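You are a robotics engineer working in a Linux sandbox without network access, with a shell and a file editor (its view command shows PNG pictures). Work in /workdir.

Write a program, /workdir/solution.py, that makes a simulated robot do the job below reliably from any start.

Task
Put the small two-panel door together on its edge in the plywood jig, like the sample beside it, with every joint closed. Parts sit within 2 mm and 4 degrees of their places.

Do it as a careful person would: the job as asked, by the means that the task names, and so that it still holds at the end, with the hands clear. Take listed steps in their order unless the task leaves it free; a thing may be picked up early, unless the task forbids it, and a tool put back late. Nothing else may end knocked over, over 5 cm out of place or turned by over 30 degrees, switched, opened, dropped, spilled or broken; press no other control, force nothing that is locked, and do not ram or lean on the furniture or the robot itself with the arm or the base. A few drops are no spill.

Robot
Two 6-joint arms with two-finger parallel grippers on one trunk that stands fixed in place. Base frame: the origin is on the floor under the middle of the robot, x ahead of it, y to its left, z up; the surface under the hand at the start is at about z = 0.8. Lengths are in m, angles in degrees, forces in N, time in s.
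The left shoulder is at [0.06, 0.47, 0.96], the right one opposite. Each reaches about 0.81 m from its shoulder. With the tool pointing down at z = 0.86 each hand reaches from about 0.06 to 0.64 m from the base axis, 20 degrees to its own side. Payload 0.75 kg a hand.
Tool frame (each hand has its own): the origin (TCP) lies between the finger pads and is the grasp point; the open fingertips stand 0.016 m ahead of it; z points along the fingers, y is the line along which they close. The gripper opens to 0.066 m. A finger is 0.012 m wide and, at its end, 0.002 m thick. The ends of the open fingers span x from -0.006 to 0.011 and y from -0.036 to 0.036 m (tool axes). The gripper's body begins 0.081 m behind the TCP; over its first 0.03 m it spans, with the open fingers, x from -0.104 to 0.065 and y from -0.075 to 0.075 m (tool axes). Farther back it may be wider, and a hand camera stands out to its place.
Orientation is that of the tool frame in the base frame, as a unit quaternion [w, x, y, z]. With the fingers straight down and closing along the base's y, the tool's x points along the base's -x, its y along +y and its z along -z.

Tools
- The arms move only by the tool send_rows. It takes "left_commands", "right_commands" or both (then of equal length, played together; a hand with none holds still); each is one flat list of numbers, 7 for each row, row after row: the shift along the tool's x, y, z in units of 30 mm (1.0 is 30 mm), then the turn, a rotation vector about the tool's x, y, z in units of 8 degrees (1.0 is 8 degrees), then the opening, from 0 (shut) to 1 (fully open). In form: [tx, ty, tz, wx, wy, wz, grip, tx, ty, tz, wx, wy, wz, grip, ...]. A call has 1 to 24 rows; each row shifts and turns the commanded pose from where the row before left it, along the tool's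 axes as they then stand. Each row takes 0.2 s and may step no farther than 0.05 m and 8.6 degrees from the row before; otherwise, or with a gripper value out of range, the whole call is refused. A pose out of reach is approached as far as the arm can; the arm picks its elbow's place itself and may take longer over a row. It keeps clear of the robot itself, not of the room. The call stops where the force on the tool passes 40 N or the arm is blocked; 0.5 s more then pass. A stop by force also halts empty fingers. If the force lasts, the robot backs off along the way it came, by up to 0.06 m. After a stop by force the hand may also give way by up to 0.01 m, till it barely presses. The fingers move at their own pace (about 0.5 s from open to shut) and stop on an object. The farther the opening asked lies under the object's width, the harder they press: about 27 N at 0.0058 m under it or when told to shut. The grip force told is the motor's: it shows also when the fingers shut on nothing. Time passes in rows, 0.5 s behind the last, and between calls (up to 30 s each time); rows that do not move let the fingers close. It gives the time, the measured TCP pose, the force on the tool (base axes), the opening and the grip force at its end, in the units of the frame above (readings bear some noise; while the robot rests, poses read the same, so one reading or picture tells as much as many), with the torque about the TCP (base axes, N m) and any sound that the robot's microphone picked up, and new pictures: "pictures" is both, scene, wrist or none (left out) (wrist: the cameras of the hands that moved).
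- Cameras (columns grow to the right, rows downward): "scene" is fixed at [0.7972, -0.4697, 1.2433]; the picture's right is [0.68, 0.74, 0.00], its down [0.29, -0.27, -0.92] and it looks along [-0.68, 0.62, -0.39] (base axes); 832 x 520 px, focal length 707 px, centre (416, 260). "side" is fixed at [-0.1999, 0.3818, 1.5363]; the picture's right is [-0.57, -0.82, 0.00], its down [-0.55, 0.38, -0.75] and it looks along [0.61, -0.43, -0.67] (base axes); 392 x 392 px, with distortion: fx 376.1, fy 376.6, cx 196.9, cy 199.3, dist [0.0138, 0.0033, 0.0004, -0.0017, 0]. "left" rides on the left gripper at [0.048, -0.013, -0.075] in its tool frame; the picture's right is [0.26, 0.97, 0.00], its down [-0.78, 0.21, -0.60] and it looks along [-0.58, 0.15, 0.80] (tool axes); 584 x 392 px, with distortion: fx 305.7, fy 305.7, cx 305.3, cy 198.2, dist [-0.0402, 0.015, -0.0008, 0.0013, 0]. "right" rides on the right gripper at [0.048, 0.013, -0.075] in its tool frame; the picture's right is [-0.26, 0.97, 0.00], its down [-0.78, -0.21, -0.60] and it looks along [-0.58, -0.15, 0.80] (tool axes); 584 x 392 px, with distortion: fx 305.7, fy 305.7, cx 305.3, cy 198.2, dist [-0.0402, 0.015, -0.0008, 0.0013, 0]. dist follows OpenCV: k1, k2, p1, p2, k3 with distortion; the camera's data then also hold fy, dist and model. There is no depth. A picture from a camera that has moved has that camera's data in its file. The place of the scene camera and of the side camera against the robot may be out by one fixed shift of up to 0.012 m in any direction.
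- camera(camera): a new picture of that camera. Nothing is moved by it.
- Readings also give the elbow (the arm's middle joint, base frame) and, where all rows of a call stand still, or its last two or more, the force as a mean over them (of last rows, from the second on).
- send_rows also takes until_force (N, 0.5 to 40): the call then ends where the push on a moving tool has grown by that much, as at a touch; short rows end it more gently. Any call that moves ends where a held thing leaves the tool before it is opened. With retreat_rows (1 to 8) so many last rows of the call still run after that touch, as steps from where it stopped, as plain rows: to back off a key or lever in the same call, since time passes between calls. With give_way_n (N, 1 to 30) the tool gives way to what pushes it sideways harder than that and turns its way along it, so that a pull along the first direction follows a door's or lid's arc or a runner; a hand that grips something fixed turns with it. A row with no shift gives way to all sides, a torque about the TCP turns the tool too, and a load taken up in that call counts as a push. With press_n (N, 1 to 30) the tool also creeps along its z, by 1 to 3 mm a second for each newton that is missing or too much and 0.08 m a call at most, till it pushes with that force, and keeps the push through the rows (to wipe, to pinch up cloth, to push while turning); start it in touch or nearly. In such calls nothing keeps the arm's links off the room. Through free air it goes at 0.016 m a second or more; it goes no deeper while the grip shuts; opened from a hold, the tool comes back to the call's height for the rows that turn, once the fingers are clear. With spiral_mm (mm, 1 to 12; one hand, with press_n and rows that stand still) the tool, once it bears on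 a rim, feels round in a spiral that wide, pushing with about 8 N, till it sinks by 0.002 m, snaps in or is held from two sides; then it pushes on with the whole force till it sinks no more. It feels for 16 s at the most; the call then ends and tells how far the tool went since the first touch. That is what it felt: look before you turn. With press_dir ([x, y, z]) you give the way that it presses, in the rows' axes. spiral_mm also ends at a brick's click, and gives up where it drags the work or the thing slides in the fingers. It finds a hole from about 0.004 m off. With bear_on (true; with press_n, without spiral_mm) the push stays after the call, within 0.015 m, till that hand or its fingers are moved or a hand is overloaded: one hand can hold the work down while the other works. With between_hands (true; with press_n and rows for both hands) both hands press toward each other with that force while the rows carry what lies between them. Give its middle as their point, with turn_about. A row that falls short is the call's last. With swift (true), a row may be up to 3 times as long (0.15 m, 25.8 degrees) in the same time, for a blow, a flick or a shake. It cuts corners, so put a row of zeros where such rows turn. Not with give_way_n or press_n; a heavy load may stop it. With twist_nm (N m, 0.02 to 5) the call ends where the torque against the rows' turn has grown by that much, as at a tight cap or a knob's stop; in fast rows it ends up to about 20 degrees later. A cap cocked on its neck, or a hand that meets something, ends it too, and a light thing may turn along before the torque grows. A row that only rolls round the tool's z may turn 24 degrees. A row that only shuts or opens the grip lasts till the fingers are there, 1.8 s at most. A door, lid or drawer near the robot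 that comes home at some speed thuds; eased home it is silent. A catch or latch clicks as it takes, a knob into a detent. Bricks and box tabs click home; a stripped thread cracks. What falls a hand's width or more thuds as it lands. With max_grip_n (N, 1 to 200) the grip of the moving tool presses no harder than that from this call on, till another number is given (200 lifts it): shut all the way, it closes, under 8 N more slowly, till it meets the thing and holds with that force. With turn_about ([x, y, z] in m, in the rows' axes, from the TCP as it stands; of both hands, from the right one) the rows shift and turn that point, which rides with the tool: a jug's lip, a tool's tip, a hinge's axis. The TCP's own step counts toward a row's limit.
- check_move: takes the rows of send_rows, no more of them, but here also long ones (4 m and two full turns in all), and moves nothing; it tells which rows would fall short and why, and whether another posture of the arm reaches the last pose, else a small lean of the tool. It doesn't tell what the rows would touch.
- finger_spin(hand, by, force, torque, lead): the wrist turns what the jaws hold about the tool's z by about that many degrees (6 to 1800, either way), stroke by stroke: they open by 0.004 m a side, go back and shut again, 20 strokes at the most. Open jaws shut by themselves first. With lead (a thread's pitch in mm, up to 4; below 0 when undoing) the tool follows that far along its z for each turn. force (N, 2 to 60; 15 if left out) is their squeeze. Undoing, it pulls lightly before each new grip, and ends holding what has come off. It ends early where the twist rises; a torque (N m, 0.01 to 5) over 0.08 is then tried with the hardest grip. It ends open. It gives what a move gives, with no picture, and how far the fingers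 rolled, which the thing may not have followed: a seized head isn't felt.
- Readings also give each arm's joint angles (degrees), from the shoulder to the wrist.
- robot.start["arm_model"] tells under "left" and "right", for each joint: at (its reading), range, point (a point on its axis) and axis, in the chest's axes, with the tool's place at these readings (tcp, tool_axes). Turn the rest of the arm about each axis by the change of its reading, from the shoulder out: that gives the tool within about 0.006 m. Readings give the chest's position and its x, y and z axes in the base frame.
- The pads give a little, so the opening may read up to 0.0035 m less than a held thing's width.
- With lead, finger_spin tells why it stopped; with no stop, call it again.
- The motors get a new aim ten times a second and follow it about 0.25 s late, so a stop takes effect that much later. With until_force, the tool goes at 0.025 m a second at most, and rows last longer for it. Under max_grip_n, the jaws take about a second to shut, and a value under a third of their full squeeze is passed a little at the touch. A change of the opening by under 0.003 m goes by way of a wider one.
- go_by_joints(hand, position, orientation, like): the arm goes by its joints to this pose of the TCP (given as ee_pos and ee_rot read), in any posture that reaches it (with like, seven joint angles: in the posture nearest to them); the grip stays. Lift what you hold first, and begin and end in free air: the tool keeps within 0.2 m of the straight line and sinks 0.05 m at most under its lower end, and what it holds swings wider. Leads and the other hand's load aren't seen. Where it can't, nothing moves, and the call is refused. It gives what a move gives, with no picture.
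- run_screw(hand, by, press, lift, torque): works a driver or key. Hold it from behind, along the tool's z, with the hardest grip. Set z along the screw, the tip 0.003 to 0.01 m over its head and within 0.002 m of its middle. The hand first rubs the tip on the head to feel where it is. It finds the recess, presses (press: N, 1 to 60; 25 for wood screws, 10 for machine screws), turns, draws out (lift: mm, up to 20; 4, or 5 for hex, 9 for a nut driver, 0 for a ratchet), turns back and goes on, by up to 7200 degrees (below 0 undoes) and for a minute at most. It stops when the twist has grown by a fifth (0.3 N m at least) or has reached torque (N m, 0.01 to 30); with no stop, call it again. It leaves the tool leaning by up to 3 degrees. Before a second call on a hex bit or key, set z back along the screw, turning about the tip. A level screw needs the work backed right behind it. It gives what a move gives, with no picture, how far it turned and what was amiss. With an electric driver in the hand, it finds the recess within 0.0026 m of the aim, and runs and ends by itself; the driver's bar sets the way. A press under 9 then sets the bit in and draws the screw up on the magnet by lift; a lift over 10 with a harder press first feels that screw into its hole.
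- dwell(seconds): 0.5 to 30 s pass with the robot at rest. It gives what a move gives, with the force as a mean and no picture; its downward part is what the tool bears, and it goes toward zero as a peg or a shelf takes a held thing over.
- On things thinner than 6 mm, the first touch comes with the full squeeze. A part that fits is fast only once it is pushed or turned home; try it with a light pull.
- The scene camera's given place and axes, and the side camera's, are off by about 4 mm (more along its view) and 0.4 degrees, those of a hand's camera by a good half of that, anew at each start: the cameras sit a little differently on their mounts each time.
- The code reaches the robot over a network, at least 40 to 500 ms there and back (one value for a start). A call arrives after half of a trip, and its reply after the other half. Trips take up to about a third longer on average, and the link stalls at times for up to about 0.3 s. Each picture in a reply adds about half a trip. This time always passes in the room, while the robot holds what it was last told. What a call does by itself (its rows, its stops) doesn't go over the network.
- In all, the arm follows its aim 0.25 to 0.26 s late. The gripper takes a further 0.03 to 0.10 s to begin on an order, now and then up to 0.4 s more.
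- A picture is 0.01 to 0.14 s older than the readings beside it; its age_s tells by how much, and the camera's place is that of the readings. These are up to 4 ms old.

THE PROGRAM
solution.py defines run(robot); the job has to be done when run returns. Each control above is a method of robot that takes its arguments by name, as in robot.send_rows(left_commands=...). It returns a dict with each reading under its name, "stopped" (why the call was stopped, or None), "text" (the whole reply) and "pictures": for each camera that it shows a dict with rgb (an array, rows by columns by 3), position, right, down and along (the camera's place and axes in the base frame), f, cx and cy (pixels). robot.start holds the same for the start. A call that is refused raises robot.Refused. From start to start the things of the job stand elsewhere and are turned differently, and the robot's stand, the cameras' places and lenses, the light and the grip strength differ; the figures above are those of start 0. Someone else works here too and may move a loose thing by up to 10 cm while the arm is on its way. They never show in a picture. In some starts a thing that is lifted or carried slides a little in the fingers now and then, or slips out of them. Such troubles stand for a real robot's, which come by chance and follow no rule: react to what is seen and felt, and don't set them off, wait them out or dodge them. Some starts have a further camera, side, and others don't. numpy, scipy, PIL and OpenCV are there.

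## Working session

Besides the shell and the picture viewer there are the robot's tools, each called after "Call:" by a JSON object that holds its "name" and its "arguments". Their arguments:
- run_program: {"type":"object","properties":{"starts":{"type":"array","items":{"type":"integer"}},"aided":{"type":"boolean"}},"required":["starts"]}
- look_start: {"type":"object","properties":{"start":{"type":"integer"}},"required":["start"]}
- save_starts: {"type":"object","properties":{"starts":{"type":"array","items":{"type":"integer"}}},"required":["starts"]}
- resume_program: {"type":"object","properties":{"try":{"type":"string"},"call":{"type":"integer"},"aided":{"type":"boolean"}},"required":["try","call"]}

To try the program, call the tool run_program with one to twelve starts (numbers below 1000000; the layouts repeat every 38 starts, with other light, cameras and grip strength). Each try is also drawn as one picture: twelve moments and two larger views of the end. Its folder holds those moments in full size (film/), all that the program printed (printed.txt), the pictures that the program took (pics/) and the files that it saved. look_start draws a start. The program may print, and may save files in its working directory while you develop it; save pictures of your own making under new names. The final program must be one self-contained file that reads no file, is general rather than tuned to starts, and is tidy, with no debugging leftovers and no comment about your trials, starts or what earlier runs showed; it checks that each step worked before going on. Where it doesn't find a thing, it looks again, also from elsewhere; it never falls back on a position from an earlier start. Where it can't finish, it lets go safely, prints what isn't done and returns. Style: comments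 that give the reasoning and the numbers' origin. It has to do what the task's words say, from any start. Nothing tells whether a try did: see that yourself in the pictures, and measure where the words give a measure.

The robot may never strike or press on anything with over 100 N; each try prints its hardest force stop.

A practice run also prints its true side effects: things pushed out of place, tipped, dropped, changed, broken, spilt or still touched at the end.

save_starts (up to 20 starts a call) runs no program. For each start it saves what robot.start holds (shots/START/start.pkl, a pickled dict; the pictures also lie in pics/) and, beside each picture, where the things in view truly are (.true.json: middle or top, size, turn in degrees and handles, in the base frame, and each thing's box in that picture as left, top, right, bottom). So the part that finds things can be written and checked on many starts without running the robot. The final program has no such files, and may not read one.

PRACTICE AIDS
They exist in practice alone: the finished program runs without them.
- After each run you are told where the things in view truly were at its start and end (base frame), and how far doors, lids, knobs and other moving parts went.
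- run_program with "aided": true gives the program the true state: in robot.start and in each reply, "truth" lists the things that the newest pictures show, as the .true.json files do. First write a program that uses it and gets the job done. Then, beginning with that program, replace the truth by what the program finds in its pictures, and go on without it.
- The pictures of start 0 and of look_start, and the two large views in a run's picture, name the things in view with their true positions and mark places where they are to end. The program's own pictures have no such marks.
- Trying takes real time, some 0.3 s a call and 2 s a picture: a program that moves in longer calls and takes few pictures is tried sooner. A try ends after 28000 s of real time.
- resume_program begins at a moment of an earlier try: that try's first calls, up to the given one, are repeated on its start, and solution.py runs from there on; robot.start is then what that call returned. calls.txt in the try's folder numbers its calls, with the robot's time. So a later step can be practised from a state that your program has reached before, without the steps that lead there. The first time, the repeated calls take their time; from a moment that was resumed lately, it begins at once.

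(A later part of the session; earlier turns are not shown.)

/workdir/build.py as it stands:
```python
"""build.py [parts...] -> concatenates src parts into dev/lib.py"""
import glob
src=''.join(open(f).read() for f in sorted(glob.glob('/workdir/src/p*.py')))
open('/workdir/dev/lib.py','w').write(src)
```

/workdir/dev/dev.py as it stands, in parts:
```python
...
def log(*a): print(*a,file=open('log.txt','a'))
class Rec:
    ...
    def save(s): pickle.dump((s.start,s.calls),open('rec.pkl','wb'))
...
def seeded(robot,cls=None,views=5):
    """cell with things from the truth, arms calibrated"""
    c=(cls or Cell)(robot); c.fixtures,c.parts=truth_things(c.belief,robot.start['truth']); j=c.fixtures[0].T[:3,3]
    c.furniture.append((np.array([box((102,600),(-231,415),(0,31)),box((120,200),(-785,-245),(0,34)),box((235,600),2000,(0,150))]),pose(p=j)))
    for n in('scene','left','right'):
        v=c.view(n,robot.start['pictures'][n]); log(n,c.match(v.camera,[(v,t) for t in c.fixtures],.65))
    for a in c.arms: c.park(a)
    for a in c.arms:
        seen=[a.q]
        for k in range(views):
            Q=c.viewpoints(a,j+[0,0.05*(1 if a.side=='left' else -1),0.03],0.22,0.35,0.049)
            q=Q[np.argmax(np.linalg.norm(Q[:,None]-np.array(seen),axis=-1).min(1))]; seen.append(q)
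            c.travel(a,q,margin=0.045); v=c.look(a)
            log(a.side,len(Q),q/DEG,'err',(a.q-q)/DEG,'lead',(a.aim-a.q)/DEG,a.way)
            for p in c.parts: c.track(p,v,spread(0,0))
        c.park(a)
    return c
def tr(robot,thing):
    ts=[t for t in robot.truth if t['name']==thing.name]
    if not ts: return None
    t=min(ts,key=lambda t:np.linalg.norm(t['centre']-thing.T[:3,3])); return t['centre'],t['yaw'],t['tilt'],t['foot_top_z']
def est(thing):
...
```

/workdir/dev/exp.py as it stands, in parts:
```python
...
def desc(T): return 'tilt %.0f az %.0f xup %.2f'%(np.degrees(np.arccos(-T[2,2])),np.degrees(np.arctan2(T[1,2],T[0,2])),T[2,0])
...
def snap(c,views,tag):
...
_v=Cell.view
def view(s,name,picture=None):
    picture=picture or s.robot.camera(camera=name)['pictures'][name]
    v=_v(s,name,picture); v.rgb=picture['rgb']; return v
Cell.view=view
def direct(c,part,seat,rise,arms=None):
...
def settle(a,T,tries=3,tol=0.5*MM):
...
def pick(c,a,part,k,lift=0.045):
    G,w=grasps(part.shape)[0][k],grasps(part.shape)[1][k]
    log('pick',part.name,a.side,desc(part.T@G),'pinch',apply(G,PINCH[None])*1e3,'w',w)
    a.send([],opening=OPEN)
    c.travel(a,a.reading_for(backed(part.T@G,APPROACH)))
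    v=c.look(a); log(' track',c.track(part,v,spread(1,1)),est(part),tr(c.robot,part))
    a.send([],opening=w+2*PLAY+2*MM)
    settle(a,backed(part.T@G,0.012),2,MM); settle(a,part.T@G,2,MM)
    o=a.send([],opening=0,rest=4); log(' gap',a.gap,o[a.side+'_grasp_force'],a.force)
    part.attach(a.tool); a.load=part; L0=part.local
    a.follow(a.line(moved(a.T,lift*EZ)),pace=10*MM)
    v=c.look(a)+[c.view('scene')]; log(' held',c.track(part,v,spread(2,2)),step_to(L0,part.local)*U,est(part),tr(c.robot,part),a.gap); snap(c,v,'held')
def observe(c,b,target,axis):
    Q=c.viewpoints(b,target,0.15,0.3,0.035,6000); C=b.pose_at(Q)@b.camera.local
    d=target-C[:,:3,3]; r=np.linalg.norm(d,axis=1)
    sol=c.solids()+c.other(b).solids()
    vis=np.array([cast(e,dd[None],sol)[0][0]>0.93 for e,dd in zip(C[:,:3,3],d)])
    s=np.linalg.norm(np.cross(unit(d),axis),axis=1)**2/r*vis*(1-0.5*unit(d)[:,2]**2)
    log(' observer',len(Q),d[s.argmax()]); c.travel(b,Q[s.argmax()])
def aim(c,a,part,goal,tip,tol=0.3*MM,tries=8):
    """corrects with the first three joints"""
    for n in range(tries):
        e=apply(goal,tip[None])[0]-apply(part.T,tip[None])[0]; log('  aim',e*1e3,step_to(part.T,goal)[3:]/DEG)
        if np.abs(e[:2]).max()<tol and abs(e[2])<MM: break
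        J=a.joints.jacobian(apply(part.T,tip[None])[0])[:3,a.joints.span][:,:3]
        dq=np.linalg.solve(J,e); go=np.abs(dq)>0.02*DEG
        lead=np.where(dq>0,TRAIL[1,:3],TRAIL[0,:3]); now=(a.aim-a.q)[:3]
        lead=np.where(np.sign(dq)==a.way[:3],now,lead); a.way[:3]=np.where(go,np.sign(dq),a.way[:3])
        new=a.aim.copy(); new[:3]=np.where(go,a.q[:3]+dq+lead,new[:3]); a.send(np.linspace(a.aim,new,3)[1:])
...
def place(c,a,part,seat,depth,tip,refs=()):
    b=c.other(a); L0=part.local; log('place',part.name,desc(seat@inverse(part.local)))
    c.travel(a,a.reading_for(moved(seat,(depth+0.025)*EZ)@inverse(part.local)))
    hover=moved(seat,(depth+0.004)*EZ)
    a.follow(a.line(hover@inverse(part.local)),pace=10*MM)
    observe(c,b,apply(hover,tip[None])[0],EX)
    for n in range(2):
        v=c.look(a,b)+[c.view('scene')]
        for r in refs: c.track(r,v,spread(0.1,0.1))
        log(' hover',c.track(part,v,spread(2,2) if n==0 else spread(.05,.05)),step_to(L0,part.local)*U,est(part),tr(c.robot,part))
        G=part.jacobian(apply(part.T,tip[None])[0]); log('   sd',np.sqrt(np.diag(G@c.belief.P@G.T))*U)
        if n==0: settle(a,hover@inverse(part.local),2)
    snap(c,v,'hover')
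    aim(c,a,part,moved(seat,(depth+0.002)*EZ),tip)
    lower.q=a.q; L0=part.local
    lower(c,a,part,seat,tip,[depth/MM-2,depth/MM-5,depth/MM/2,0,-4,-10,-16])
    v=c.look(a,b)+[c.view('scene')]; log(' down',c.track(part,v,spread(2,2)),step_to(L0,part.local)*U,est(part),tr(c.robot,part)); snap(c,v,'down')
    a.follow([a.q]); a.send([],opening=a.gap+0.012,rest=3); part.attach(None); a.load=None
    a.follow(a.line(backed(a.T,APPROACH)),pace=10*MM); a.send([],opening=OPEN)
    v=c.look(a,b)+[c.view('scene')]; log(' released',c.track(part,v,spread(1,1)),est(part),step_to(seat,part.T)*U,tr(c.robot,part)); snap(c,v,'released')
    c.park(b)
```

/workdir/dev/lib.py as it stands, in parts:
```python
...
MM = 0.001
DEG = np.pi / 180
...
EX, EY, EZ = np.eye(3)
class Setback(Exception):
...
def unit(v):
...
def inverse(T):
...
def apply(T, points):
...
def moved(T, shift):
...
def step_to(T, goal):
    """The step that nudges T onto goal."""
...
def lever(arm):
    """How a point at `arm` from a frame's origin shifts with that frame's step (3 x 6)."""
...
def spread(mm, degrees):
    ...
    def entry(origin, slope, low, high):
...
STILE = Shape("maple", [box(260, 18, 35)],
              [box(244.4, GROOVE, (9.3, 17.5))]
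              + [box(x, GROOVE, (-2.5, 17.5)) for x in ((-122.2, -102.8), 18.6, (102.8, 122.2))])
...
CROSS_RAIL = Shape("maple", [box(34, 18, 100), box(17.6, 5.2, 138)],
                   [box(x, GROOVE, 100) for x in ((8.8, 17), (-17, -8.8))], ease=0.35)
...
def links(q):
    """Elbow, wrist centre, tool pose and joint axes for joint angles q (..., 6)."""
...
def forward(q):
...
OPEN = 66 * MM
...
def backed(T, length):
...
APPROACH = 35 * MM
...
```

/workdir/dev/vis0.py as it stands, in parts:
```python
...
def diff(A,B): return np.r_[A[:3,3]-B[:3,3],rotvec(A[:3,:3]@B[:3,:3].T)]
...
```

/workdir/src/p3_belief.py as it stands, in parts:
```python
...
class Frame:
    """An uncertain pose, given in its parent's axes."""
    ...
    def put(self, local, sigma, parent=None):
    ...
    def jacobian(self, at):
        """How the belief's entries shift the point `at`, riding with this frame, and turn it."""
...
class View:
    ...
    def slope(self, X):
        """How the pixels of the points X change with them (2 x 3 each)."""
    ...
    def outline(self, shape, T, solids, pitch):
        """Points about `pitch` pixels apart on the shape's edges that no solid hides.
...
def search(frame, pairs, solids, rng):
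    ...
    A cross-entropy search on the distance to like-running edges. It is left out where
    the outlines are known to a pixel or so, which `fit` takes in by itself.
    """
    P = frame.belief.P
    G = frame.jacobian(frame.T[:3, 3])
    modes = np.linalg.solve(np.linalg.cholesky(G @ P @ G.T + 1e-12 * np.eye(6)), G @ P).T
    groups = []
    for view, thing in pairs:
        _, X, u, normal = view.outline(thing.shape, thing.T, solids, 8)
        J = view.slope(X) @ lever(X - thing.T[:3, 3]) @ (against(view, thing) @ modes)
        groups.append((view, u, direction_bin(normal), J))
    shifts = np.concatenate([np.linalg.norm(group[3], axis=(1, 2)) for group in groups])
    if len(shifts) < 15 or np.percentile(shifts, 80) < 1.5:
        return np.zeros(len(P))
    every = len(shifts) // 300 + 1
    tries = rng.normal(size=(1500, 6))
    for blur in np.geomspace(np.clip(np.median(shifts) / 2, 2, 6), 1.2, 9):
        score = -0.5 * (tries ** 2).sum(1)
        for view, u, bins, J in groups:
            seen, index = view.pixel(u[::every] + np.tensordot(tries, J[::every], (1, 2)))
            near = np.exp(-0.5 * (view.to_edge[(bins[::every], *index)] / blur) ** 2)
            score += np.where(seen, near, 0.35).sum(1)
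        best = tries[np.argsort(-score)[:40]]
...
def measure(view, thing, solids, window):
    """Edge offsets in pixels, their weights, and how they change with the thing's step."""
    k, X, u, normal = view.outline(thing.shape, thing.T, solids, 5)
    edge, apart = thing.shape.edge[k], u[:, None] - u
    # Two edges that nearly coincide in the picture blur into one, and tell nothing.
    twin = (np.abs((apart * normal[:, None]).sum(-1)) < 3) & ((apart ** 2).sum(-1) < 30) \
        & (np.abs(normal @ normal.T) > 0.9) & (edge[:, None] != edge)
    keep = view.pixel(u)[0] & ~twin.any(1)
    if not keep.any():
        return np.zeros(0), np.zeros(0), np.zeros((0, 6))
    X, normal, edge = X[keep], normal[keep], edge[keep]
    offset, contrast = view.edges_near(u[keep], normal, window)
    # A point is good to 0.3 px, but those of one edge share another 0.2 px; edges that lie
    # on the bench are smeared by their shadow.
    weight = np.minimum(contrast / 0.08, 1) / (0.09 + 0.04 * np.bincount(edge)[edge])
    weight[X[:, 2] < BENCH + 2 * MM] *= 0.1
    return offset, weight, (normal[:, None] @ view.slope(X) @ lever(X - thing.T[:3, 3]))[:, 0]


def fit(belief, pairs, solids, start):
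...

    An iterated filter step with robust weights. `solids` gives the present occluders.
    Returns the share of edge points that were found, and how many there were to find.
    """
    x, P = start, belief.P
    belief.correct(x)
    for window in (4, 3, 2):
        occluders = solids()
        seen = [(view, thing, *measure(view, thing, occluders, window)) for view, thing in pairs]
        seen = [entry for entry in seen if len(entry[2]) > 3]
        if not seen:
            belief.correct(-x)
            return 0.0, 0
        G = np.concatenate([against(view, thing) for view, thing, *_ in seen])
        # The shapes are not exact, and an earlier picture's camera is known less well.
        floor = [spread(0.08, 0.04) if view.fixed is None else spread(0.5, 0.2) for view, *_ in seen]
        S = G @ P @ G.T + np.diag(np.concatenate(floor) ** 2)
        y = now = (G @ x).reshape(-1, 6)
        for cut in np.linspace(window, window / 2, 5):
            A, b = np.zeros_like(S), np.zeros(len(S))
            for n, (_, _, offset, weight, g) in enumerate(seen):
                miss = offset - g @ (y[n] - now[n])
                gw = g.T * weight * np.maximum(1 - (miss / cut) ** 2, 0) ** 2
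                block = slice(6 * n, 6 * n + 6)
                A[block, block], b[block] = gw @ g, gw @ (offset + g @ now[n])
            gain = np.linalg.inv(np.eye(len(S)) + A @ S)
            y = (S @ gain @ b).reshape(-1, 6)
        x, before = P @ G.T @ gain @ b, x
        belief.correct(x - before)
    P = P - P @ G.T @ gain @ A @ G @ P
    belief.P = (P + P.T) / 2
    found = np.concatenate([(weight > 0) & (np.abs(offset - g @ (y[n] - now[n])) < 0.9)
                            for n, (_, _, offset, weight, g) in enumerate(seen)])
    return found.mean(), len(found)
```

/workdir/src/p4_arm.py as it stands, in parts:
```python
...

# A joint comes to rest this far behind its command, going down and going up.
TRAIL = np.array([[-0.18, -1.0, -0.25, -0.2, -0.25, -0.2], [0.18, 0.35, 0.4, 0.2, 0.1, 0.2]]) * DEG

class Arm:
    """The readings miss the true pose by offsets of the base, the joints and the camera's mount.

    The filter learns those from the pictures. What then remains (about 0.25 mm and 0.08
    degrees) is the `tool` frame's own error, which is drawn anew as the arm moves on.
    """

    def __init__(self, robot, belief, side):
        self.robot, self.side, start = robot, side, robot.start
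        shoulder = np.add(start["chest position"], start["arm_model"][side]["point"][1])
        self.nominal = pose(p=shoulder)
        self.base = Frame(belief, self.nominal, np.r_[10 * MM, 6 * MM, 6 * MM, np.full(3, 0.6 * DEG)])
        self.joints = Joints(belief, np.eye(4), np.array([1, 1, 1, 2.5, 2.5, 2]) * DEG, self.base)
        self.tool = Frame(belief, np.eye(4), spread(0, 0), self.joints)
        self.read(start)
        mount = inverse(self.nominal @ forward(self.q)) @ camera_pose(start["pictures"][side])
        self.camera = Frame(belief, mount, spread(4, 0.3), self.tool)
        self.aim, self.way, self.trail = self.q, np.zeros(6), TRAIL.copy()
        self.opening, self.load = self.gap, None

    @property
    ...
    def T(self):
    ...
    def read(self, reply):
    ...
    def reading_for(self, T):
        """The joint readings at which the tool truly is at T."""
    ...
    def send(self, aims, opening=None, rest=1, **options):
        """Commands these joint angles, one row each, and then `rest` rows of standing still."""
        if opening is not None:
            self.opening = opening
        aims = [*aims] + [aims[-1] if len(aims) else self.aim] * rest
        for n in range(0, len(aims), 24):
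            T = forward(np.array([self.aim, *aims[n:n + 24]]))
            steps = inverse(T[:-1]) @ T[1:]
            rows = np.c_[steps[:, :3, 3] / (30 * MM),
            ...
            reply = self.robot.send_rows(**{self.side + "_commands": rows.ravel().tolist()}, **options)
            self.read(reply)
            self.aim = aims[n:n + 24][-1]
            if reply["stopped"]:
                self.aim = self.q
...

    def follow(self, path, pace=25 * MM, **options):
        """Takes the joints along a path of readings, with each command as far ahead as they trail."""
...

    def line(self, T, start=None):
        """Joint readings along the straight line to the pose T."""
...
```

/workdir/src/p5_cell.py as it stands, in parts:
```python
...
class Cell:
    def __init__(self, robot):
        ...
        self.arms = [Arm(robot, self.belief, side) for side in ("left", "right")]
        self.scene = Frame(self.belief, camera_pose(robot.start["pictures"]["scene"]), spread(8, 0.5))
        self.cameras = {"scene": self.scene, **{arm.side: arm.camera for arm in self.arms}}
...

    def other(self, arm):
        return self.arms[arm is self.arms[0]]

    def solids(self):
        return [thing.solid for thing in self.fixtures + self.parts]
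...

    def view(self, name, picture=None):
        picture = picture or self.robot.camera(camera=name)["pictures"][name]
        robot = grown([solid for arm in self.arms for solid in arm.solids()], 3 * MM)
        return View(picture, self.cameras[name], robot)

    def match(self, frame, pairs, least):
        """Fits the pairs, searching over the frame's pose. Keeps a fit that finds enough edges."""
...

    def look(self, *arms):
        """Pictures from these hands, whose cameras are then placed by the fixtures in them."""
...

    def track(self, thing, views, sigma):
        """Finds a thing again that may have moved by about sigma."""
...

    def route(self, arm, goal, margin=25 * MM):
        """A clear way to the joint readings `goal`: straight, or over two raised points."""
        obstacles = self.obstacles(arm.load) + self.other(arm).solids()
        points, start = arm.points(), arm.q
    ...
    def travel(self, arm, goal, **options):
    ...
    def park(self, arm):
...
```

```bash
cd /workdir/src && python3 - <<'EOF'
s=open('p4_arm.py').read()
s=s.replace(s[s.index('# A joint comes to rest'):s.index('class Arm:')],'''# Friction holds a moving joint about this far behind its command.
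DRAG = np.array([0.17, 0.6, 0.35, 0.2, 0.15, 0.2]) * DEG


def sag(q):
    """How far the arm's weight takes shoulder and elbow beyond their commands."""
    elbow, wrist, tool, _ = links(q)
    out = np.stack([elbow, wrist, tool[..., :3, 3]], -2) @ unit(wrist * [1, 1, 0])[..., None]
    return out[..., 0] @ np.array([[0, 0.9, -2.3, 0, 0, 0], [0, 1.2, 1.8, 0, 0, 0], [0, 0.3, 0.5, 0, 0, 0]]) * DEG


''')
s=s.replace('''        self.aim, self.way, self.trail = self.q, np.zeros(6), TRAIL.copy()
        self.opening, self.load = self.gap, None
''','''        self.aim, self.bias, self.drag = self.q - sag(self.q), np.zeros(6), DRAG
        self.opening, self.load, self.mate = OPEN, None, None
''')
s=s.replace('''            self.read(reply)
            self.aim = aims[n:n + 24][-1]''','''            self.read(reply)
            self.mate.read(reply)
            self.aim = aims[n:n + 24][-1]''')
a=s.index('    def follow(self'); b=s.index('    def line(self')
s=s[:a]+'''    def command(self, q, way=0):
        """The command that brings the joints to q, if they get there going that way."""
        return q - sag(q) + self.bias + way * self.drag

    def follow(self, path, pace=25 * MM, free=True, start=None, **options):
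        """Takes the joints along a path of readings, each command as far ahead as they trail.

        In free air, what the joints miss at the end goes into the next commands, and these
        end in the middle of the friction, where the arm stays put instead of creeping.
        """
        path = np.array([self.q if start is None else start, *path])
        fine = np.concatenate([path[:1]] + [np.linspace(a, b, 21)[1:] for a, b in zip(path, path[1:])])
        shifts = np.linalg.norm(np.diff(forward(fine)[:, :3, 3], axis=0), axis=1)
        turns = np.abs(np.diff(fine, axis=0)) @ [1, 1, 1, 1, 1, 0.7]
        length = np.r_[0, np.cumsum(np.maximum(shifts / pace, turns / (7 * DEG)) + 1e-9)]
        # Rows grow from and shrink to nothing over three rows, so that nothing overshoots.
        count = int(length[-1] + 2.9)
        sizes = np.minimum(3, np.minimum(np.arange(count) + 1, count - np.arange(count)))
        marks = np.cumsum(sizes) / sizes.sum() * length[-1]
        aims, last, way = [], path[0], np.zeros(6)
        for q in np.transpose([np.interp(marks, length, joint) for joint in fine.T]):
            going = np.abs(q - last) > 0.05 * DEG
            way, last = np.where(going, np.sign(q - last), way), np.where(going, q, last)
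            aims.append(self.command(q, way))
        if not free:
            return self.send(aims, **options)
        reply = self.send(aims + aims[-1:] * 2 + [self.command(path[-1])], rest=0, **options)
        miss = np.clip(path[-1] - self.q, -DEG, DEG)
        self.bias = self.bias + 0.6 * miss * np.abs(way)
        return reply

'''+s[b:]
open('p4_arm.py','w').write(s)

s=open('p5_cell.py').read()
s=s.replace('''        self.scene = Frame(''','''        self.arms[0].mate, self.arms[1].mate = self.arms[::-1]
        self.scene = Frame(''')
s=s.replace('''    def other(self, arm):
        return self.arms[arm is self.arms[0]]

''','').replace('self.other(arm)','arm.mate')
s=s.replace('''    def view(self, name, picture=None):
        picture = picture or self.robot.camera(camera=name)["pictures"][name]
''','''    def view(self, name, picture):
''')
a=s.index('    def look(self'); b=s.index('    def track(self')
s=s[:a]+'''    def look(self, *arms, scene=False):
        """Pictures from these hands, whose cameras are then placed by the fixtures in them.

        They come with a row of standing still, and so with readings of the same moment.
        """
        still = {arm.side + "_commands": [0] * 6 + [arm.opening / OPEN] for arm in arms}
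        reply = self.robot.send_rows(**still, pictures="both" if scene else "wrist")
        for arm in self.arms:
            arm.read(reply)
        views = [self.view(name, reply["pictures"][name]) for name in [arm.side for arm in arms] + ["scene"] * scene]
        for view in views[:len(arms)]:
            self.match(view.camera, [(view, thing) for thing in self.fixtures], 0.65)
        return views

'''+s[b:]
open('p5_cell.py','w').write(s)

s=open('p3_belief.py').read()
s=s.replace('''        _, X, u, normal = view.outline(thing.shape, thing.T, solids, 8)
''','''        k, X, u, normal = view.outline(thing.shape, thing.T, solids, 5)
        # A long edge counts little more than a short one, which alone fixes the way along it.
        edge = thing.shape.edge[k]
        keep = rng.random(len(k)) < 1.3 / np.sqrt(np.bincount(edge)[edge])
        X, u, normal = X[keep], u[keep], normal[keep]
''').replace("every = len(shifts) // 300 + 1","every = len(shifts) // 400 + 1")
s=s.replace('''        return np.zeros(0), np.zeros(0), np.zeros((0, 6))
''','''        return None
''').replace('''    weight = np.minimum(contrast / 0.08, 1) / (0.09 + 0.04 * np.bincount(edge)[edge])
''','''    length = np.bincount(edge)[edge]
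    weight = np.minimum(contrast / 0.08, 1) / (0.09 + 0.04 * length)
''').replace('''    return offset, weight, (normal[:, None] @ view.slope(X) @ lever(X - thing.T[:3, 3]))[:, 0]
''','''    slope = (normal[:, None] @ view.slope(X) @ lever(X - thing.T[:3, 3]))[:, 0]
    return offset, weight, slope, length ** -0.5
''').replace('''        seen = [(view, thing, *measure(view, thing, occluders, window)) for view, thing in pairs]
        seen = [entry for entry in seen if len(entry[2]) > 3]
''','''        seen = [(view, thing, *edges) for view, thing in pairs
                if (edges := measure(view, thing, occluders, window))]
''').replace("for n, (_, _, offset, weight, g) in enumerate(seen)","for n, (_, _, offset, weight, g, _) in enumerate(seen)").replace('''    return found.mean(), len(found)''','''    return np.average(found, weights=np.concatenate([entry[-1] for entry in seen])), len(found)''')
open('p3_belief.py','w').write(s)
EOF
python3 /workdir/build.py; cd /workdir; python3 - <<'EOF'
s=open('dev/dev.py').read()
s=s.replace(",'lead',(a.aim-a.q)/DEG,a.way)",",'bias',a.bias/DEG)")
open('dev/dev.py','w').write(s)
s=open('dev/exp.py').read()
s=s.replace('''def view(s,name,picture=None):
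    picture=picture or s.robot.camera(camera=name)['pictures'][name]
''','''def view(s,name,picture):
''').replace("c.look(a)+[c.view('scene')]","c.look(a,scene=True)").replace("c.look(a,b)+[c.view('scene')]","c.look(a,b,scene=True)").replace('c.other(b)','b.mate').replace('c.other(a)','a.mate')
s=s[:s.index('def aim(c')]+'''
def tiperr(part,seat,tip): return (apply(part.T,tip[None])[0]-apply(seat,tip[None])[0])
def goto(a,part,T,**kw): a.follow(a.line(T@inverse(part.local)),**kw)
def hover(c,a,part,seat,depth,tip,refs=(),obs=True):
    b=a.mate; L0=part.local; log('place',part.name,desc(seat@inverse(part.local)))
    c.travel(a,a.reading_for(moved(seat,(depth+0.025)*EZ)@inverse(part.local)))
    H=moved(seat,(depth+0.005)*EZ); goto(a,part,H,pace=10*MM)
    if obs: observe(c,b,apply(H,tip[None])[0],EX)
    for n in range(2):
        v=c.look(a,b,scene=True)
        for r in refs: c.track(r,v,spread(0.1,0.1))
        log(' hover',c.track(part,v,spread(2,2) if n==0 else spread(.05,.05)),step_to(L0,part.local)*U,est(part),tr(c.robot,part))
        G=part.jacobian(apply(part.T,tip[None])[0]); log('   sd',np.sqrt(np.diag(G@c.belief.P@G.T))*U)
        if n==0: settle(a,H@inverse(part.local),2)
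    snap(c,v,'hover')
def Q(a,part,T): return a.reading_for(T@inverse(part.local))
def push(a,part,seat,tip,h0,h1,tag='push'):
    q0=Q(a,part,moved(seat,h0*EZ)); a.follow([Q(a,part,moved(seat,h1*EZ))],start=q0,pace=3*MM,free=False)
    log('  ',tag,round(h1*1e3,1),tiperr(part,seat,tip)*1e3,step_to(seat,part.T)[3:]/DEG,a.force)
def wiggle(a,part,seat,tip,h,amps,dirs=(EX,)):
    P=[Q(a,part,moved(seat,h*EZ+s*amp*MM*d)) for amp in amps for d in dirs for s in(1,-1)]+[Q(a,part,moved(seat,h*EZ))]
    a.follow(P,start=P[-1],pace=3*MM,free=False); log('   wiggle',amps,round(h*1e3,1),tiperr(part,seat,tip)*1e3,step_to(seat,part.T)[3:]/DEG,a.force)
def release(c,a,part,seat):
    b=a.mate; L0=part.local
    v=c.look(a,b,scene=True); log(' down',c.track(part,v,spread(2,2)),step_to(L0,part.local)*U,est(part),tr(c.robot,part)); snap(c,v,'down')
    a.send([a.command(a.q)]); a.send([],opening=a.gap+0.012,rest=3); part.put(seat,spread(1,1)); a.load=None
    a.follow(a.line(backed(a.T,APPROACH)),pace=10*MM); a.send([],opening=OPEN)
    v=c.look(a,b,scene=True); log(' released',c.track(part,v,spread(1,1)),est(part),step_to(seat,part.T)*U,tr(c.robot,part)); snap(c,v,'released')
def peck(a,part,seat,tip,depth,off,over=5*MM):
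    S=moved(seat,off*MM); goto(a,part,moved(seat,(depth+0.006)*EZ+off*MM),pace=5*MM)
    goto(a,part,moved(S,(depth+0.0015)*EZ),pace=3*MM); e0=tiperr(part,seat,tip)*1e3; r0=step_to(seat,part.T)[3:]/DEG
    q=a.q; dq=Q(a,part,moved(part.T,-(e0[2]*MM-depth+over)*EZ))-q
    a.send([a.aim+(dq*t+np.sign(dq)*DRAG*(np.abs(dq)>.1*DEG)) for t in(.25,.5,.75,1)],rest=2); e1=tiperr(part,seat,tip)*1e3
    log('   peck',off,'hover',e0-[0,0,depth*1e3],r0,'end',e1-[0,0,depth*1e3])
'''
open('dev/exp.py','w').write(s)
EOF
cat > solution.py <<'EOF'
import sys; sys.path.insert(0,'/workdir/dev')
from exp import *
def run(robot):
    robot=Rec(robot)
    try:
        c=seeded(robot,views=4); jig=c.fixtures[0]
        st=[p for p in c.parts if p.shape is STILE and p.T[2,2]>0][0]
        cost,a,k,seat=direct(c,st,moved(jig.T,0.0295*EZ),0.03); log('cost',cost)
        pick(c,a,st,k); tip=np.array([0,0,-.0175]); d=0.0156
        hover(c,a,st,seat,d,tip)
        for x,y in [(0,0),(1,0),(-1,0),(0,1),(0,-1),(2,0),(-2,0),(0,2),(0,-2),(0,0),(0,0)]: peck(a,st,seat,tip,d,np.array([x,y,0.]),7*MM)
        goto(a,st,moved(seat,(d+.002)*EZ),pace=3*MM)
        push(a,st,seat,tip,d+.002,d-.006); wiggle(a,st,seat,tip,d-.006,[3],(EX,EY)); push(a,st,seat,tip,d-.006,-.003); wiggle(a,st,seat,tip,-.003,[3],(EX,EY))
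        release(c,a,st,seat); c.park(a.mate); c.park(a)
        r=[p for p in c.parts if p.shape is CROSS_RAIL][0]
        cost,a,k,seat=direct(c,r,moved(st.T,0.0675*EZ),0.03); log('cost',cost)
        pick(c,a,r,k); tip=np.array([0,0,-.069*np.sign(seat[2,2])]); d=0.019
        hover(c,a,r,seat,d,tip,[st])
        for x in [0,.5,-.5,1,-1,1.5,-1.5,2,-2,0,.5,-.5,1,-1,1.5,-1.5,0,0]: peck(a,r,seat,tip,d,np.array([x,0,0.]))
        for x in(2,-2,3,-3):
            S=moved(seat,x*MM*EX); goto(a,r,moved(S,(d+.006)*EZ),pace=5*MM); goto(a,r,moved(S,(d+.002)*EZ),pace=3*MM)
            push(a,r,S,tip,d+.002,d-.004,f'off {x}')
            for amp in(3,6,9): wiggle(a,r,S,tip,d-.004,[amp])
        goto(a,r,moved(seat,(d+.006)*EZ),pace=5*MM); hover(c,a,r,seat,d,tip,[st],False)
        push(a,r,seat,tip,d+.005,d-.004); wiggle(a,r,seat,tip,d-.004,[3,6]); push(a,r,seat,tip,d-.004,.006); wiggle(a,r,seat,tip,.006,[3,6],(EY,)); push(a,r,seat,tip,.006,-.004); push(a,r,seat,tip,-.004,-.012)
        release(c,a,r,seat)
    finally: robot.save()
EOF
```

```text
(no output)
```

Call:
{"name": "run_program", "arguments": {"starts": [12], "aided": true}}

```text
start 12: the program crashed; ended at 149 s after 35 calls; force stops 0; side effects: none; picture: runs/010_start12/film.png
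truly, at the start (base frame, m): door stile middle [0.342, 0.007, 0.817], turned -97.0 degrees; end rail middle [0.42, -0.396, 0.809], turned -14.0 degrees; end rail middle [0.376, -0.382, 0.809], turned 156.0 degrees; cross rail middle [0.297, -0.375, 0.809], turned -180.0 degrees; raised panel middle [0.282, 0.22, 0.861], turned -90.0 degrees; raised panel middle [0.338, 0.22, 0.861], turned -90.0 degrees; door stile middle [0.279, 0.008, 0.817], turned -94.0 degrees; sample door middle [0.445, 0.27, 0.897], turned -90.0 degrees
truly, at the end (base frame, m): door stile middle [0.342, 0.007, 0.817], turned -97.0 degrees; end rail middle [0.42, -0.396, 0.809], turned -14.0 degrees; end rail middle [0.376, -0.382, 0.809], turned 156.0 degrees; cross rail middle [0.297, -0.375, 0.809], turned -180.0 degrees; raised panel middle [0.282, 0.22, 0.861], turned -90.0 degrees; raised panel middle [0.338, 0.22, 0.861], turned -90.0 degrees; door stile middle [0.279, 0.008, 0.817], turned -94.0 degrees; small pigeonhole drawer middle [0.74, -0.151, 0.857], turned -1.0 degrees; sample door middle [0.445, 0.27, 0.897], turned -90.0 degrees; dyed maple slat middle [0.56, -0.545, 0.828], turned -89.0 degrees; paper-wrapped board middle [0.702, 0.062, 0.815], turned -90.0 degrees
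Traceback (most recent call last):
  File "solution.py", line 6, in run
    c=seeded(robot,views=4); jig=c.fixtures[0]
  File "/workdir/dev/dev.py", line 46, in seeded
    c.travel(a,q,margin=0.045); v=c.look(a)
    ~~~~~~~~^^^^^^^^^^^^^^^^^^
  File "/workdir/dev/lib.py", line 844, in travel
    arm.follow(path)
    ~~~~~~~~~~^^^^^^
  File "/workdir/dev/lib.py", line 751, in follow
    reply = self.send(aims + aims[-1:] * 2 + [self.command(path[-1])], rest=0, **options)
  File "/workdir/dev/lib.py", line 716, in send
    reply = self.robot.send_rows(**{self.side + "_commands": rows.ravel().tolist()}, **options)
  File "/workdir/dev/dev.py", line 14, in f
    o=getattr(s.robot,name)(**kw); s.calls.append((name,kw,o)); s.last=o
Refused: row 3 steps farther than a row can; nothing moved
```

```bash
cd /workdir; cat runs/010_start12/log.txt | sed 's/np.float64//g'
```

```text
scene ((0.9780537385613348), 612)
left ((0.9165876795221566), 450)
right ((0.9910308893281536), 378)
left 95 [-83.96  36.64  62.41  46.98  81.66 167.31] err [-0.06  0.19  0.7  -0.42 -0.48 -0.28] bias [ 0.15 -0.12  0.07  0.16 -0.1   0.36]
left 84 [ -73.46   48.78   44.37   34.55   88.53 -160.63] err [-0.04 -0.47  1.13  0.08 -0.39 -0.13] bias [ 0.17  0.11 -0.49  0.11  0.05  0.5 ]
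left 90 [-31.26 -13.66 133.1  -83.91  27.7  -84.45] err [ 0.14 -0.16 -0.5   0.7  -0.17  0.07] bias [ 0.07  0.18 -0.15 -0.37  0.13  0.51]
left 91 [-79.49  59.35  32.76  43.75 110.52  -7.39] err [-0.01 -0.89  1.88 -0.77 -0.66 -0.36] bias [ 0.07  0.72 -0.75  0.09  0.52  0.72]
right 181 [  74.76   51.53   42.28  -46.62   98.04 -162.47] err [-0.01  0.22 -0.08  0.48 -0.13 -0.13] bias [-0.07  0.01  0.16 -0.25 -0.03 -0.07]
right 177 [ 67.87  47.34  34.04 -29.7   99.18 167.96] err [-0.11  0.57  0.24  0.02 -0.06  0.2 ] bias [-0.01 -0.36  0.07 -0.26 -0.01 -0.17]
right 188 [  28.84    4.98  133.08   79.17   31.58 -112.19] err [-0.07 -0.19  0.05 -0.1  -0.53 -0.24] bias [ 0.05 -0.24  0.04 -0.19  0.29 -0.03]
```

```bash
cd /workdir && ls && wc -l src/*.py dev/*.py solution.py && cat src/p1_geometry.py
```

```text
__pycache__
build.py
dev
mont.py
pics
runs
shots
solution.py
src
start0
v
   214 src/p1_geometry.py
    90 src/p2_body.py
   315 src/p3_belief.py
   140 src/p4_arm.py
   102 src/p5_cell.py
    82 src/p6_grasp.py
    13 dev/a1.py
   102 dev/ba.py
    43 dev/base0.py
    26 dev/col.py
    56 dev/dev.py
    78 dev/exp.py
    15 dev/g.py
    30 dev/kin0.py
    14 dev/km.py
    45 dev/km2.py
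   943 dev/lib.py
    23 dev/shapes0.py
    32 dev/t1.py
    25 dev/t2.py
    21 dev/t3.py
    29 dev/t4.py
    18 dev/t5.py
   118 dev/vis0.py
    27 solution.py
  2601 total
import functools
import itertools

import cv2
import numpy as np
from scipy.spatial.transform import Rotation

MM = 0.001
DEG = np.pi / 180
BENCH = 0.8
EX, EY, EZ = np.eye(3)


class Setback(Exception):
    """A step did not work out; the job looks at things afresh and tries again."""


# --------------------------------------------------------------------------------------
# Poses (4 x 4 matrices; most helpers also take stacks of them)
# --------------------------------------------------------------------------------------

def unit(v):
    return v / np.maximum(np.linalg.norm(v, axis=-1, keepdims=True), 1e-12)


def skew(v):
    return np.cross(np.eye(3), np.asarray(v, float)[..., None, :])


def rot(vector):
    angle = np.linalg.norm(vector, axis=-1)[..., None, None]
    k = skew(unit(np.asarray(vector, float)))
    return np.eye(3) + np.sin(angle) * k + (1 - np.cos(angle)) * (k @ k)


def pose(R=np.eye(3), p=(0, 0, 0)):
    T = np.zeros(np.broadcast_shapes(np.shape(R)[:-2], np.shape(p)[:-1]) + (4, 4))
    T[..., :3, :3], T[..., :3, 3], T[..., 3, 3] = R, p, 1
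    return T


def inverse(T):
    back = np.swapaxes(T[..., :3, :3], -1, -2)
    return pose(back, -(back @ T[..., :3, 3:])[..., 0])


def apply(T, points):
    return points @ np.swapaxes(T[..., :3, :3], -1, -2) + T[..., None, :3, 3]


def moved(T, shift):
    return pose(T[..., :3, :3], T[..., :3, 3] + shift)


def nudge(T, step):
    """Shifts T by step[:3] and turns it about its own origin by step[3:]."""
    return pose(rot(step[..., 3:]) @ T[..., :3, :3], T[..., :3, 3] + step[..., :3])


def step_to(T, goal):
    """The step that nudges T onto goal."""
    turn = Rotation.from_matrix(goal[:3, :3] @ T[:3, :3].T).as_rotvec()
    return np.r_[goal[:3, 3] - T[:3, 3], turn]


def lever(arm):
    """How a point at `arm` from a frame's origin shifts with that frame's step (3 x 6)."""
    return np.concatenate([np.broadcast_to(np.eye(3), np.shape(arm) + (3,)), -skew(arm)], -1)


def spread(mm, degrees):
    return np.r_[np.ones(3) * mm * MM, np.ones(3) * degrees * DEG]


def box(x, y, z):
    """Low and high corner in metres from three sizes (centred) or ranges in millimetres."""
    return np.array([(-v / 2, v / 2) if np.isscalar(v) else v for v in (x, y, z)], float).T * MM


def skin(boxes, pitch):
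    """Points on the faces of boxes, at most `pitch` apart."""
    points = []
    for low, high in boxes:
        axes = [np.linspace(a, b, int(np.ceil((b - a) / pitch)) + 1) for a, b in zip(low, high)]
        grid = np.stack(np.meshgrid(*axes), -1).reshape(-1, 3)
        points.append(grid[((grid == low) | (grid == high)).any(1)])
    return np.concatenate(points)


def distance(points, solids, cap=50 * MM):
    """Signed distance of points to the nearest of solids (pairs of boxes and pose), up to cap."""
    flat = np.float32(points).reshape(-1, 3).T.copy()
    nearest = np.full(flat.shape[1], cap, np.float32)
    for boxes, T in solids:
        low, high = boxes[:, 0].min(0), boxes[:, 1].max(0)
        middle, reach = T[:3, :3] @ (high + low) / 2 + T[:3, 3], np.abs(T[:3, :3]) @ (high - low) / 2
        k = np.flatnonzero((np.abs(flat - np.float32(middle)[:, None])
                            < np.float32(reach + cap)[:, None]).all(0))
        local = np.float32(T[:3, :3].T) @ (flat[:, k] - np.float32(T[:3, 3:]))
        for low, high in np.float32(boxes) if len(k) else ():
            out = np.maximum(low[:, None] - local, local - high[:, None])
            gap = np.sqrt((np.maximum(out, 0) ** 2).sum(0)) + np.minimum(out.max(0), 0)
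            nearest[k] = np.minimum(nearest[k], gap)
    return nearest.reshape(np.shape(points)[:-1])


def grown(solids, margin):
    return [(boxes + [[-margin], [margin]], T) for boxes, T in solids]


def cast(eye, rays, solids):
    """For rays eye + t * ray: the t at which each first meets a solid, and which one."""
    depth, which = np.full(len(rays), np.inf), np.full(len(rays), -1)

    def entry(origin, slope, low, high):
        a, b = (low - origin)[:, None] * slope, (high - origin)[:, None] * slope
        near, far = np.minimum(a, b).max(0), np.maximum(a, b).min(0)
        return np.where((near < far) & (near > 0), near, np.inf)

    for n, (boxes, T) in enumerate(solids):
        origin, slope = (eye - T[:3, 3]) @ T[:3, :3], 1 / (T[:3, :3].T @ rays.T + 1e-12)
        low, high = boxes[:, 0].min(0), boxes[:, 1].max(0)
        within = ((low < origin) & (origin < high)).all()
        k = np.flatnonzero(within | (entry(origin, slope, low, high) < depth))
        if len(k):
            t = np.min([entry(origin, slope[:, k], *b) for b in boxes], 0)
            nearer = t < depth[k]
            depth[k[nearer]], which[k[nearer]] = t[nearer], n
    return depth, which


# --------------------------------------------------------------------------------------
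# The shapes of the parts and fixtures
# --------------------------------------------------------------------------------------

class Shape:
    """Boxes minus holes, with sample points every 1.5 mm along all outer edges.

    Rounded edges show `ease` mm inside the sharp ones.
    """

    def __init__(self, wood, solids, holes=(), ease=0.0):
        self.wood, self.ease, self.bulk = wood, ease * MM, np.array(solids)
        self.half = np.abs(self.bulk).max((0, 1))
        self.skin = skin(solids, 12 * MM)
        self.corners = skin(solids, 1.0)
        cuts = [np.unique(np.round([b[:, k] for b in [*solids, *holes]], 7)) for k in range(3)]
        cells = np.stack(np.meshgrid(*[(c[1:] + c[:-1]) / 2 for c in cuts], indexing="ij"), -1)
        full = np.zeros(cells.shape[:3], bool)
        for group, value in ((solids, True), (holes, False)):
            for low, high in group:
                full[((cells > low) & (cells < high)).all(-1)] = value
        self.boxes = np.array(list(self._merge(cuts, full)))
        rows = np.array(list(self._edges(cuts, full)))
        points, self.along, self.face_a, self.face_b = np.split(rows[:, :12], 4, 1)
        self.points = points - self.ease * (self.face_a + self.face_b)
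        self.edge, self.rank = rows[:, 12:14].T.astype(int)
        self.to_corner = rows[:, 14]

    @staticmethod
    def _merge(cuts, full):
        """Covers the full cells with few boxes, each grown as far as it goes."""
        todo = full.copy()
        while todo.any():
            low = np.argwhere(todo)[0]
            high = low + 1
            for k, (end, way) in itertools.product(range(3), ((high, 1), (low, -1))):
                while low[k] >= 0 and high[k] <= full.shape[k] \
                        and full[tuple(map(slice, low, high))].all():
                    end[k] += way
                end[k] -= way
            todo[tuple(map(slice, low, high))] = False
            yield [[cuts[k][end[k]] for k in range(3)] for end in (low, high)]

    @staticmethod
    def _edges(cuts, full):
        """An outer edge runs where just one of the four cells round a grid line is full."""
        axes, padded, number = np.eye(3), np.pad(full, 1), 0
        for k, a, b in ((0, 1, 2), (1, 2, 0), (2, 0, 1)):
            for i, j, c in itertools.product(range(len(cuts[a])), range(len(cuts[b])), range(4)):
                four = padded.transpose(a, b, k)[i:i + 2, j:j + 2].reshape(4, -1)
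                ends = np.flatnonzero(np.diff(np.int8(four[c] & (four.sum(0) == 1))))
                for start, stop in cuts[k][ends].reshape(-1, 2):
                    count, number = int((stop - start) / (1.5 * MM)), number + 1
                    for n in range(count):
                        s = (stop - start) * (n + 0.5) / count
                        point = axes[a] * cuts[a][i] + axes[b] * cuts[b][j] + axes[k] * (start + s)
                        yield [*point, *axes[k], *axes[a] * (1 - 2 * (c // 2)),
                               *axes[b] * (1 - 2 * (c % 2)), number, n - count // 2,
                               min(s, stop - start - s)]


# Sizes in mm, measured from the hand cameras' pictures to about 0.2 mm. Every part's axes
# are those it has in the door: x along the stiles, y through the door, z up. The grooves
# are 6.4 wide for tenons and panel tongues of about 5.3, which leaves half a millimetre a side.
GROOVE = 6.4
STILE = Shape("maple", [box(260, 18, 35)],
              [box(244.4, GROOVE, (9.3, 17.5))]
              + [box(x, GROOVE, (-2.5, 17.5)) for x in ((-122.2, -102.8), 18.6, (102.8, 122.2))])
END_RAIL = Shape("maple", [box(35, 18, 100), box(18.4, 5.2, 138)],
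                 [box((9.2, 17.5), GROOVE, 100)], ease=0.35)
CROSS_RAIL = Shape("maple", [box(34, 18, 100), box(17.6, 5.2, 138)],
                   [box(x, GROOVE, 100) for x in ((8.8, 17), (-17, -8.8))], ease=0.35)
PANEL = Shape("walnut", [box(93, 5.3, 115), box(68.5, 13, 90.5)], ease=0.3)
JIG = Shape("ply", [box(296, 67.4, (0, 27.6))], [box(261.6, 20, (8, 27.6))], ease=0.15)
PANEL_RACK = Shape("ply", [box(125, 100, (0, 35.8))],
                   [box(96.3, y, (4, 35.8)) for y in ((-35.2, -20.8), (20.8, 35.2))], ease=0.15)
RAIL_RACK = Shape("ply", [box(170, 60, (0, 23.8))],
                  [box((x - 3.8, x + 3.8), 21, (4, 23.8)) for x in (-58, 0, 58)], ease=0.15)
SAMPLE = Shape("maple", [box(260, 18, (12, 182))],
               [box(x, y, (47, 147)) for x in ((-95, -17), (17, 95)) for y in ((-9, -3), (3, 9))],
               ease=0.1)
SLAT = Shape("maple", [box(540, 80, (22, 34))], ease=0.2)
RAILS = (END_RAIL, CROSS_RAIL)
```

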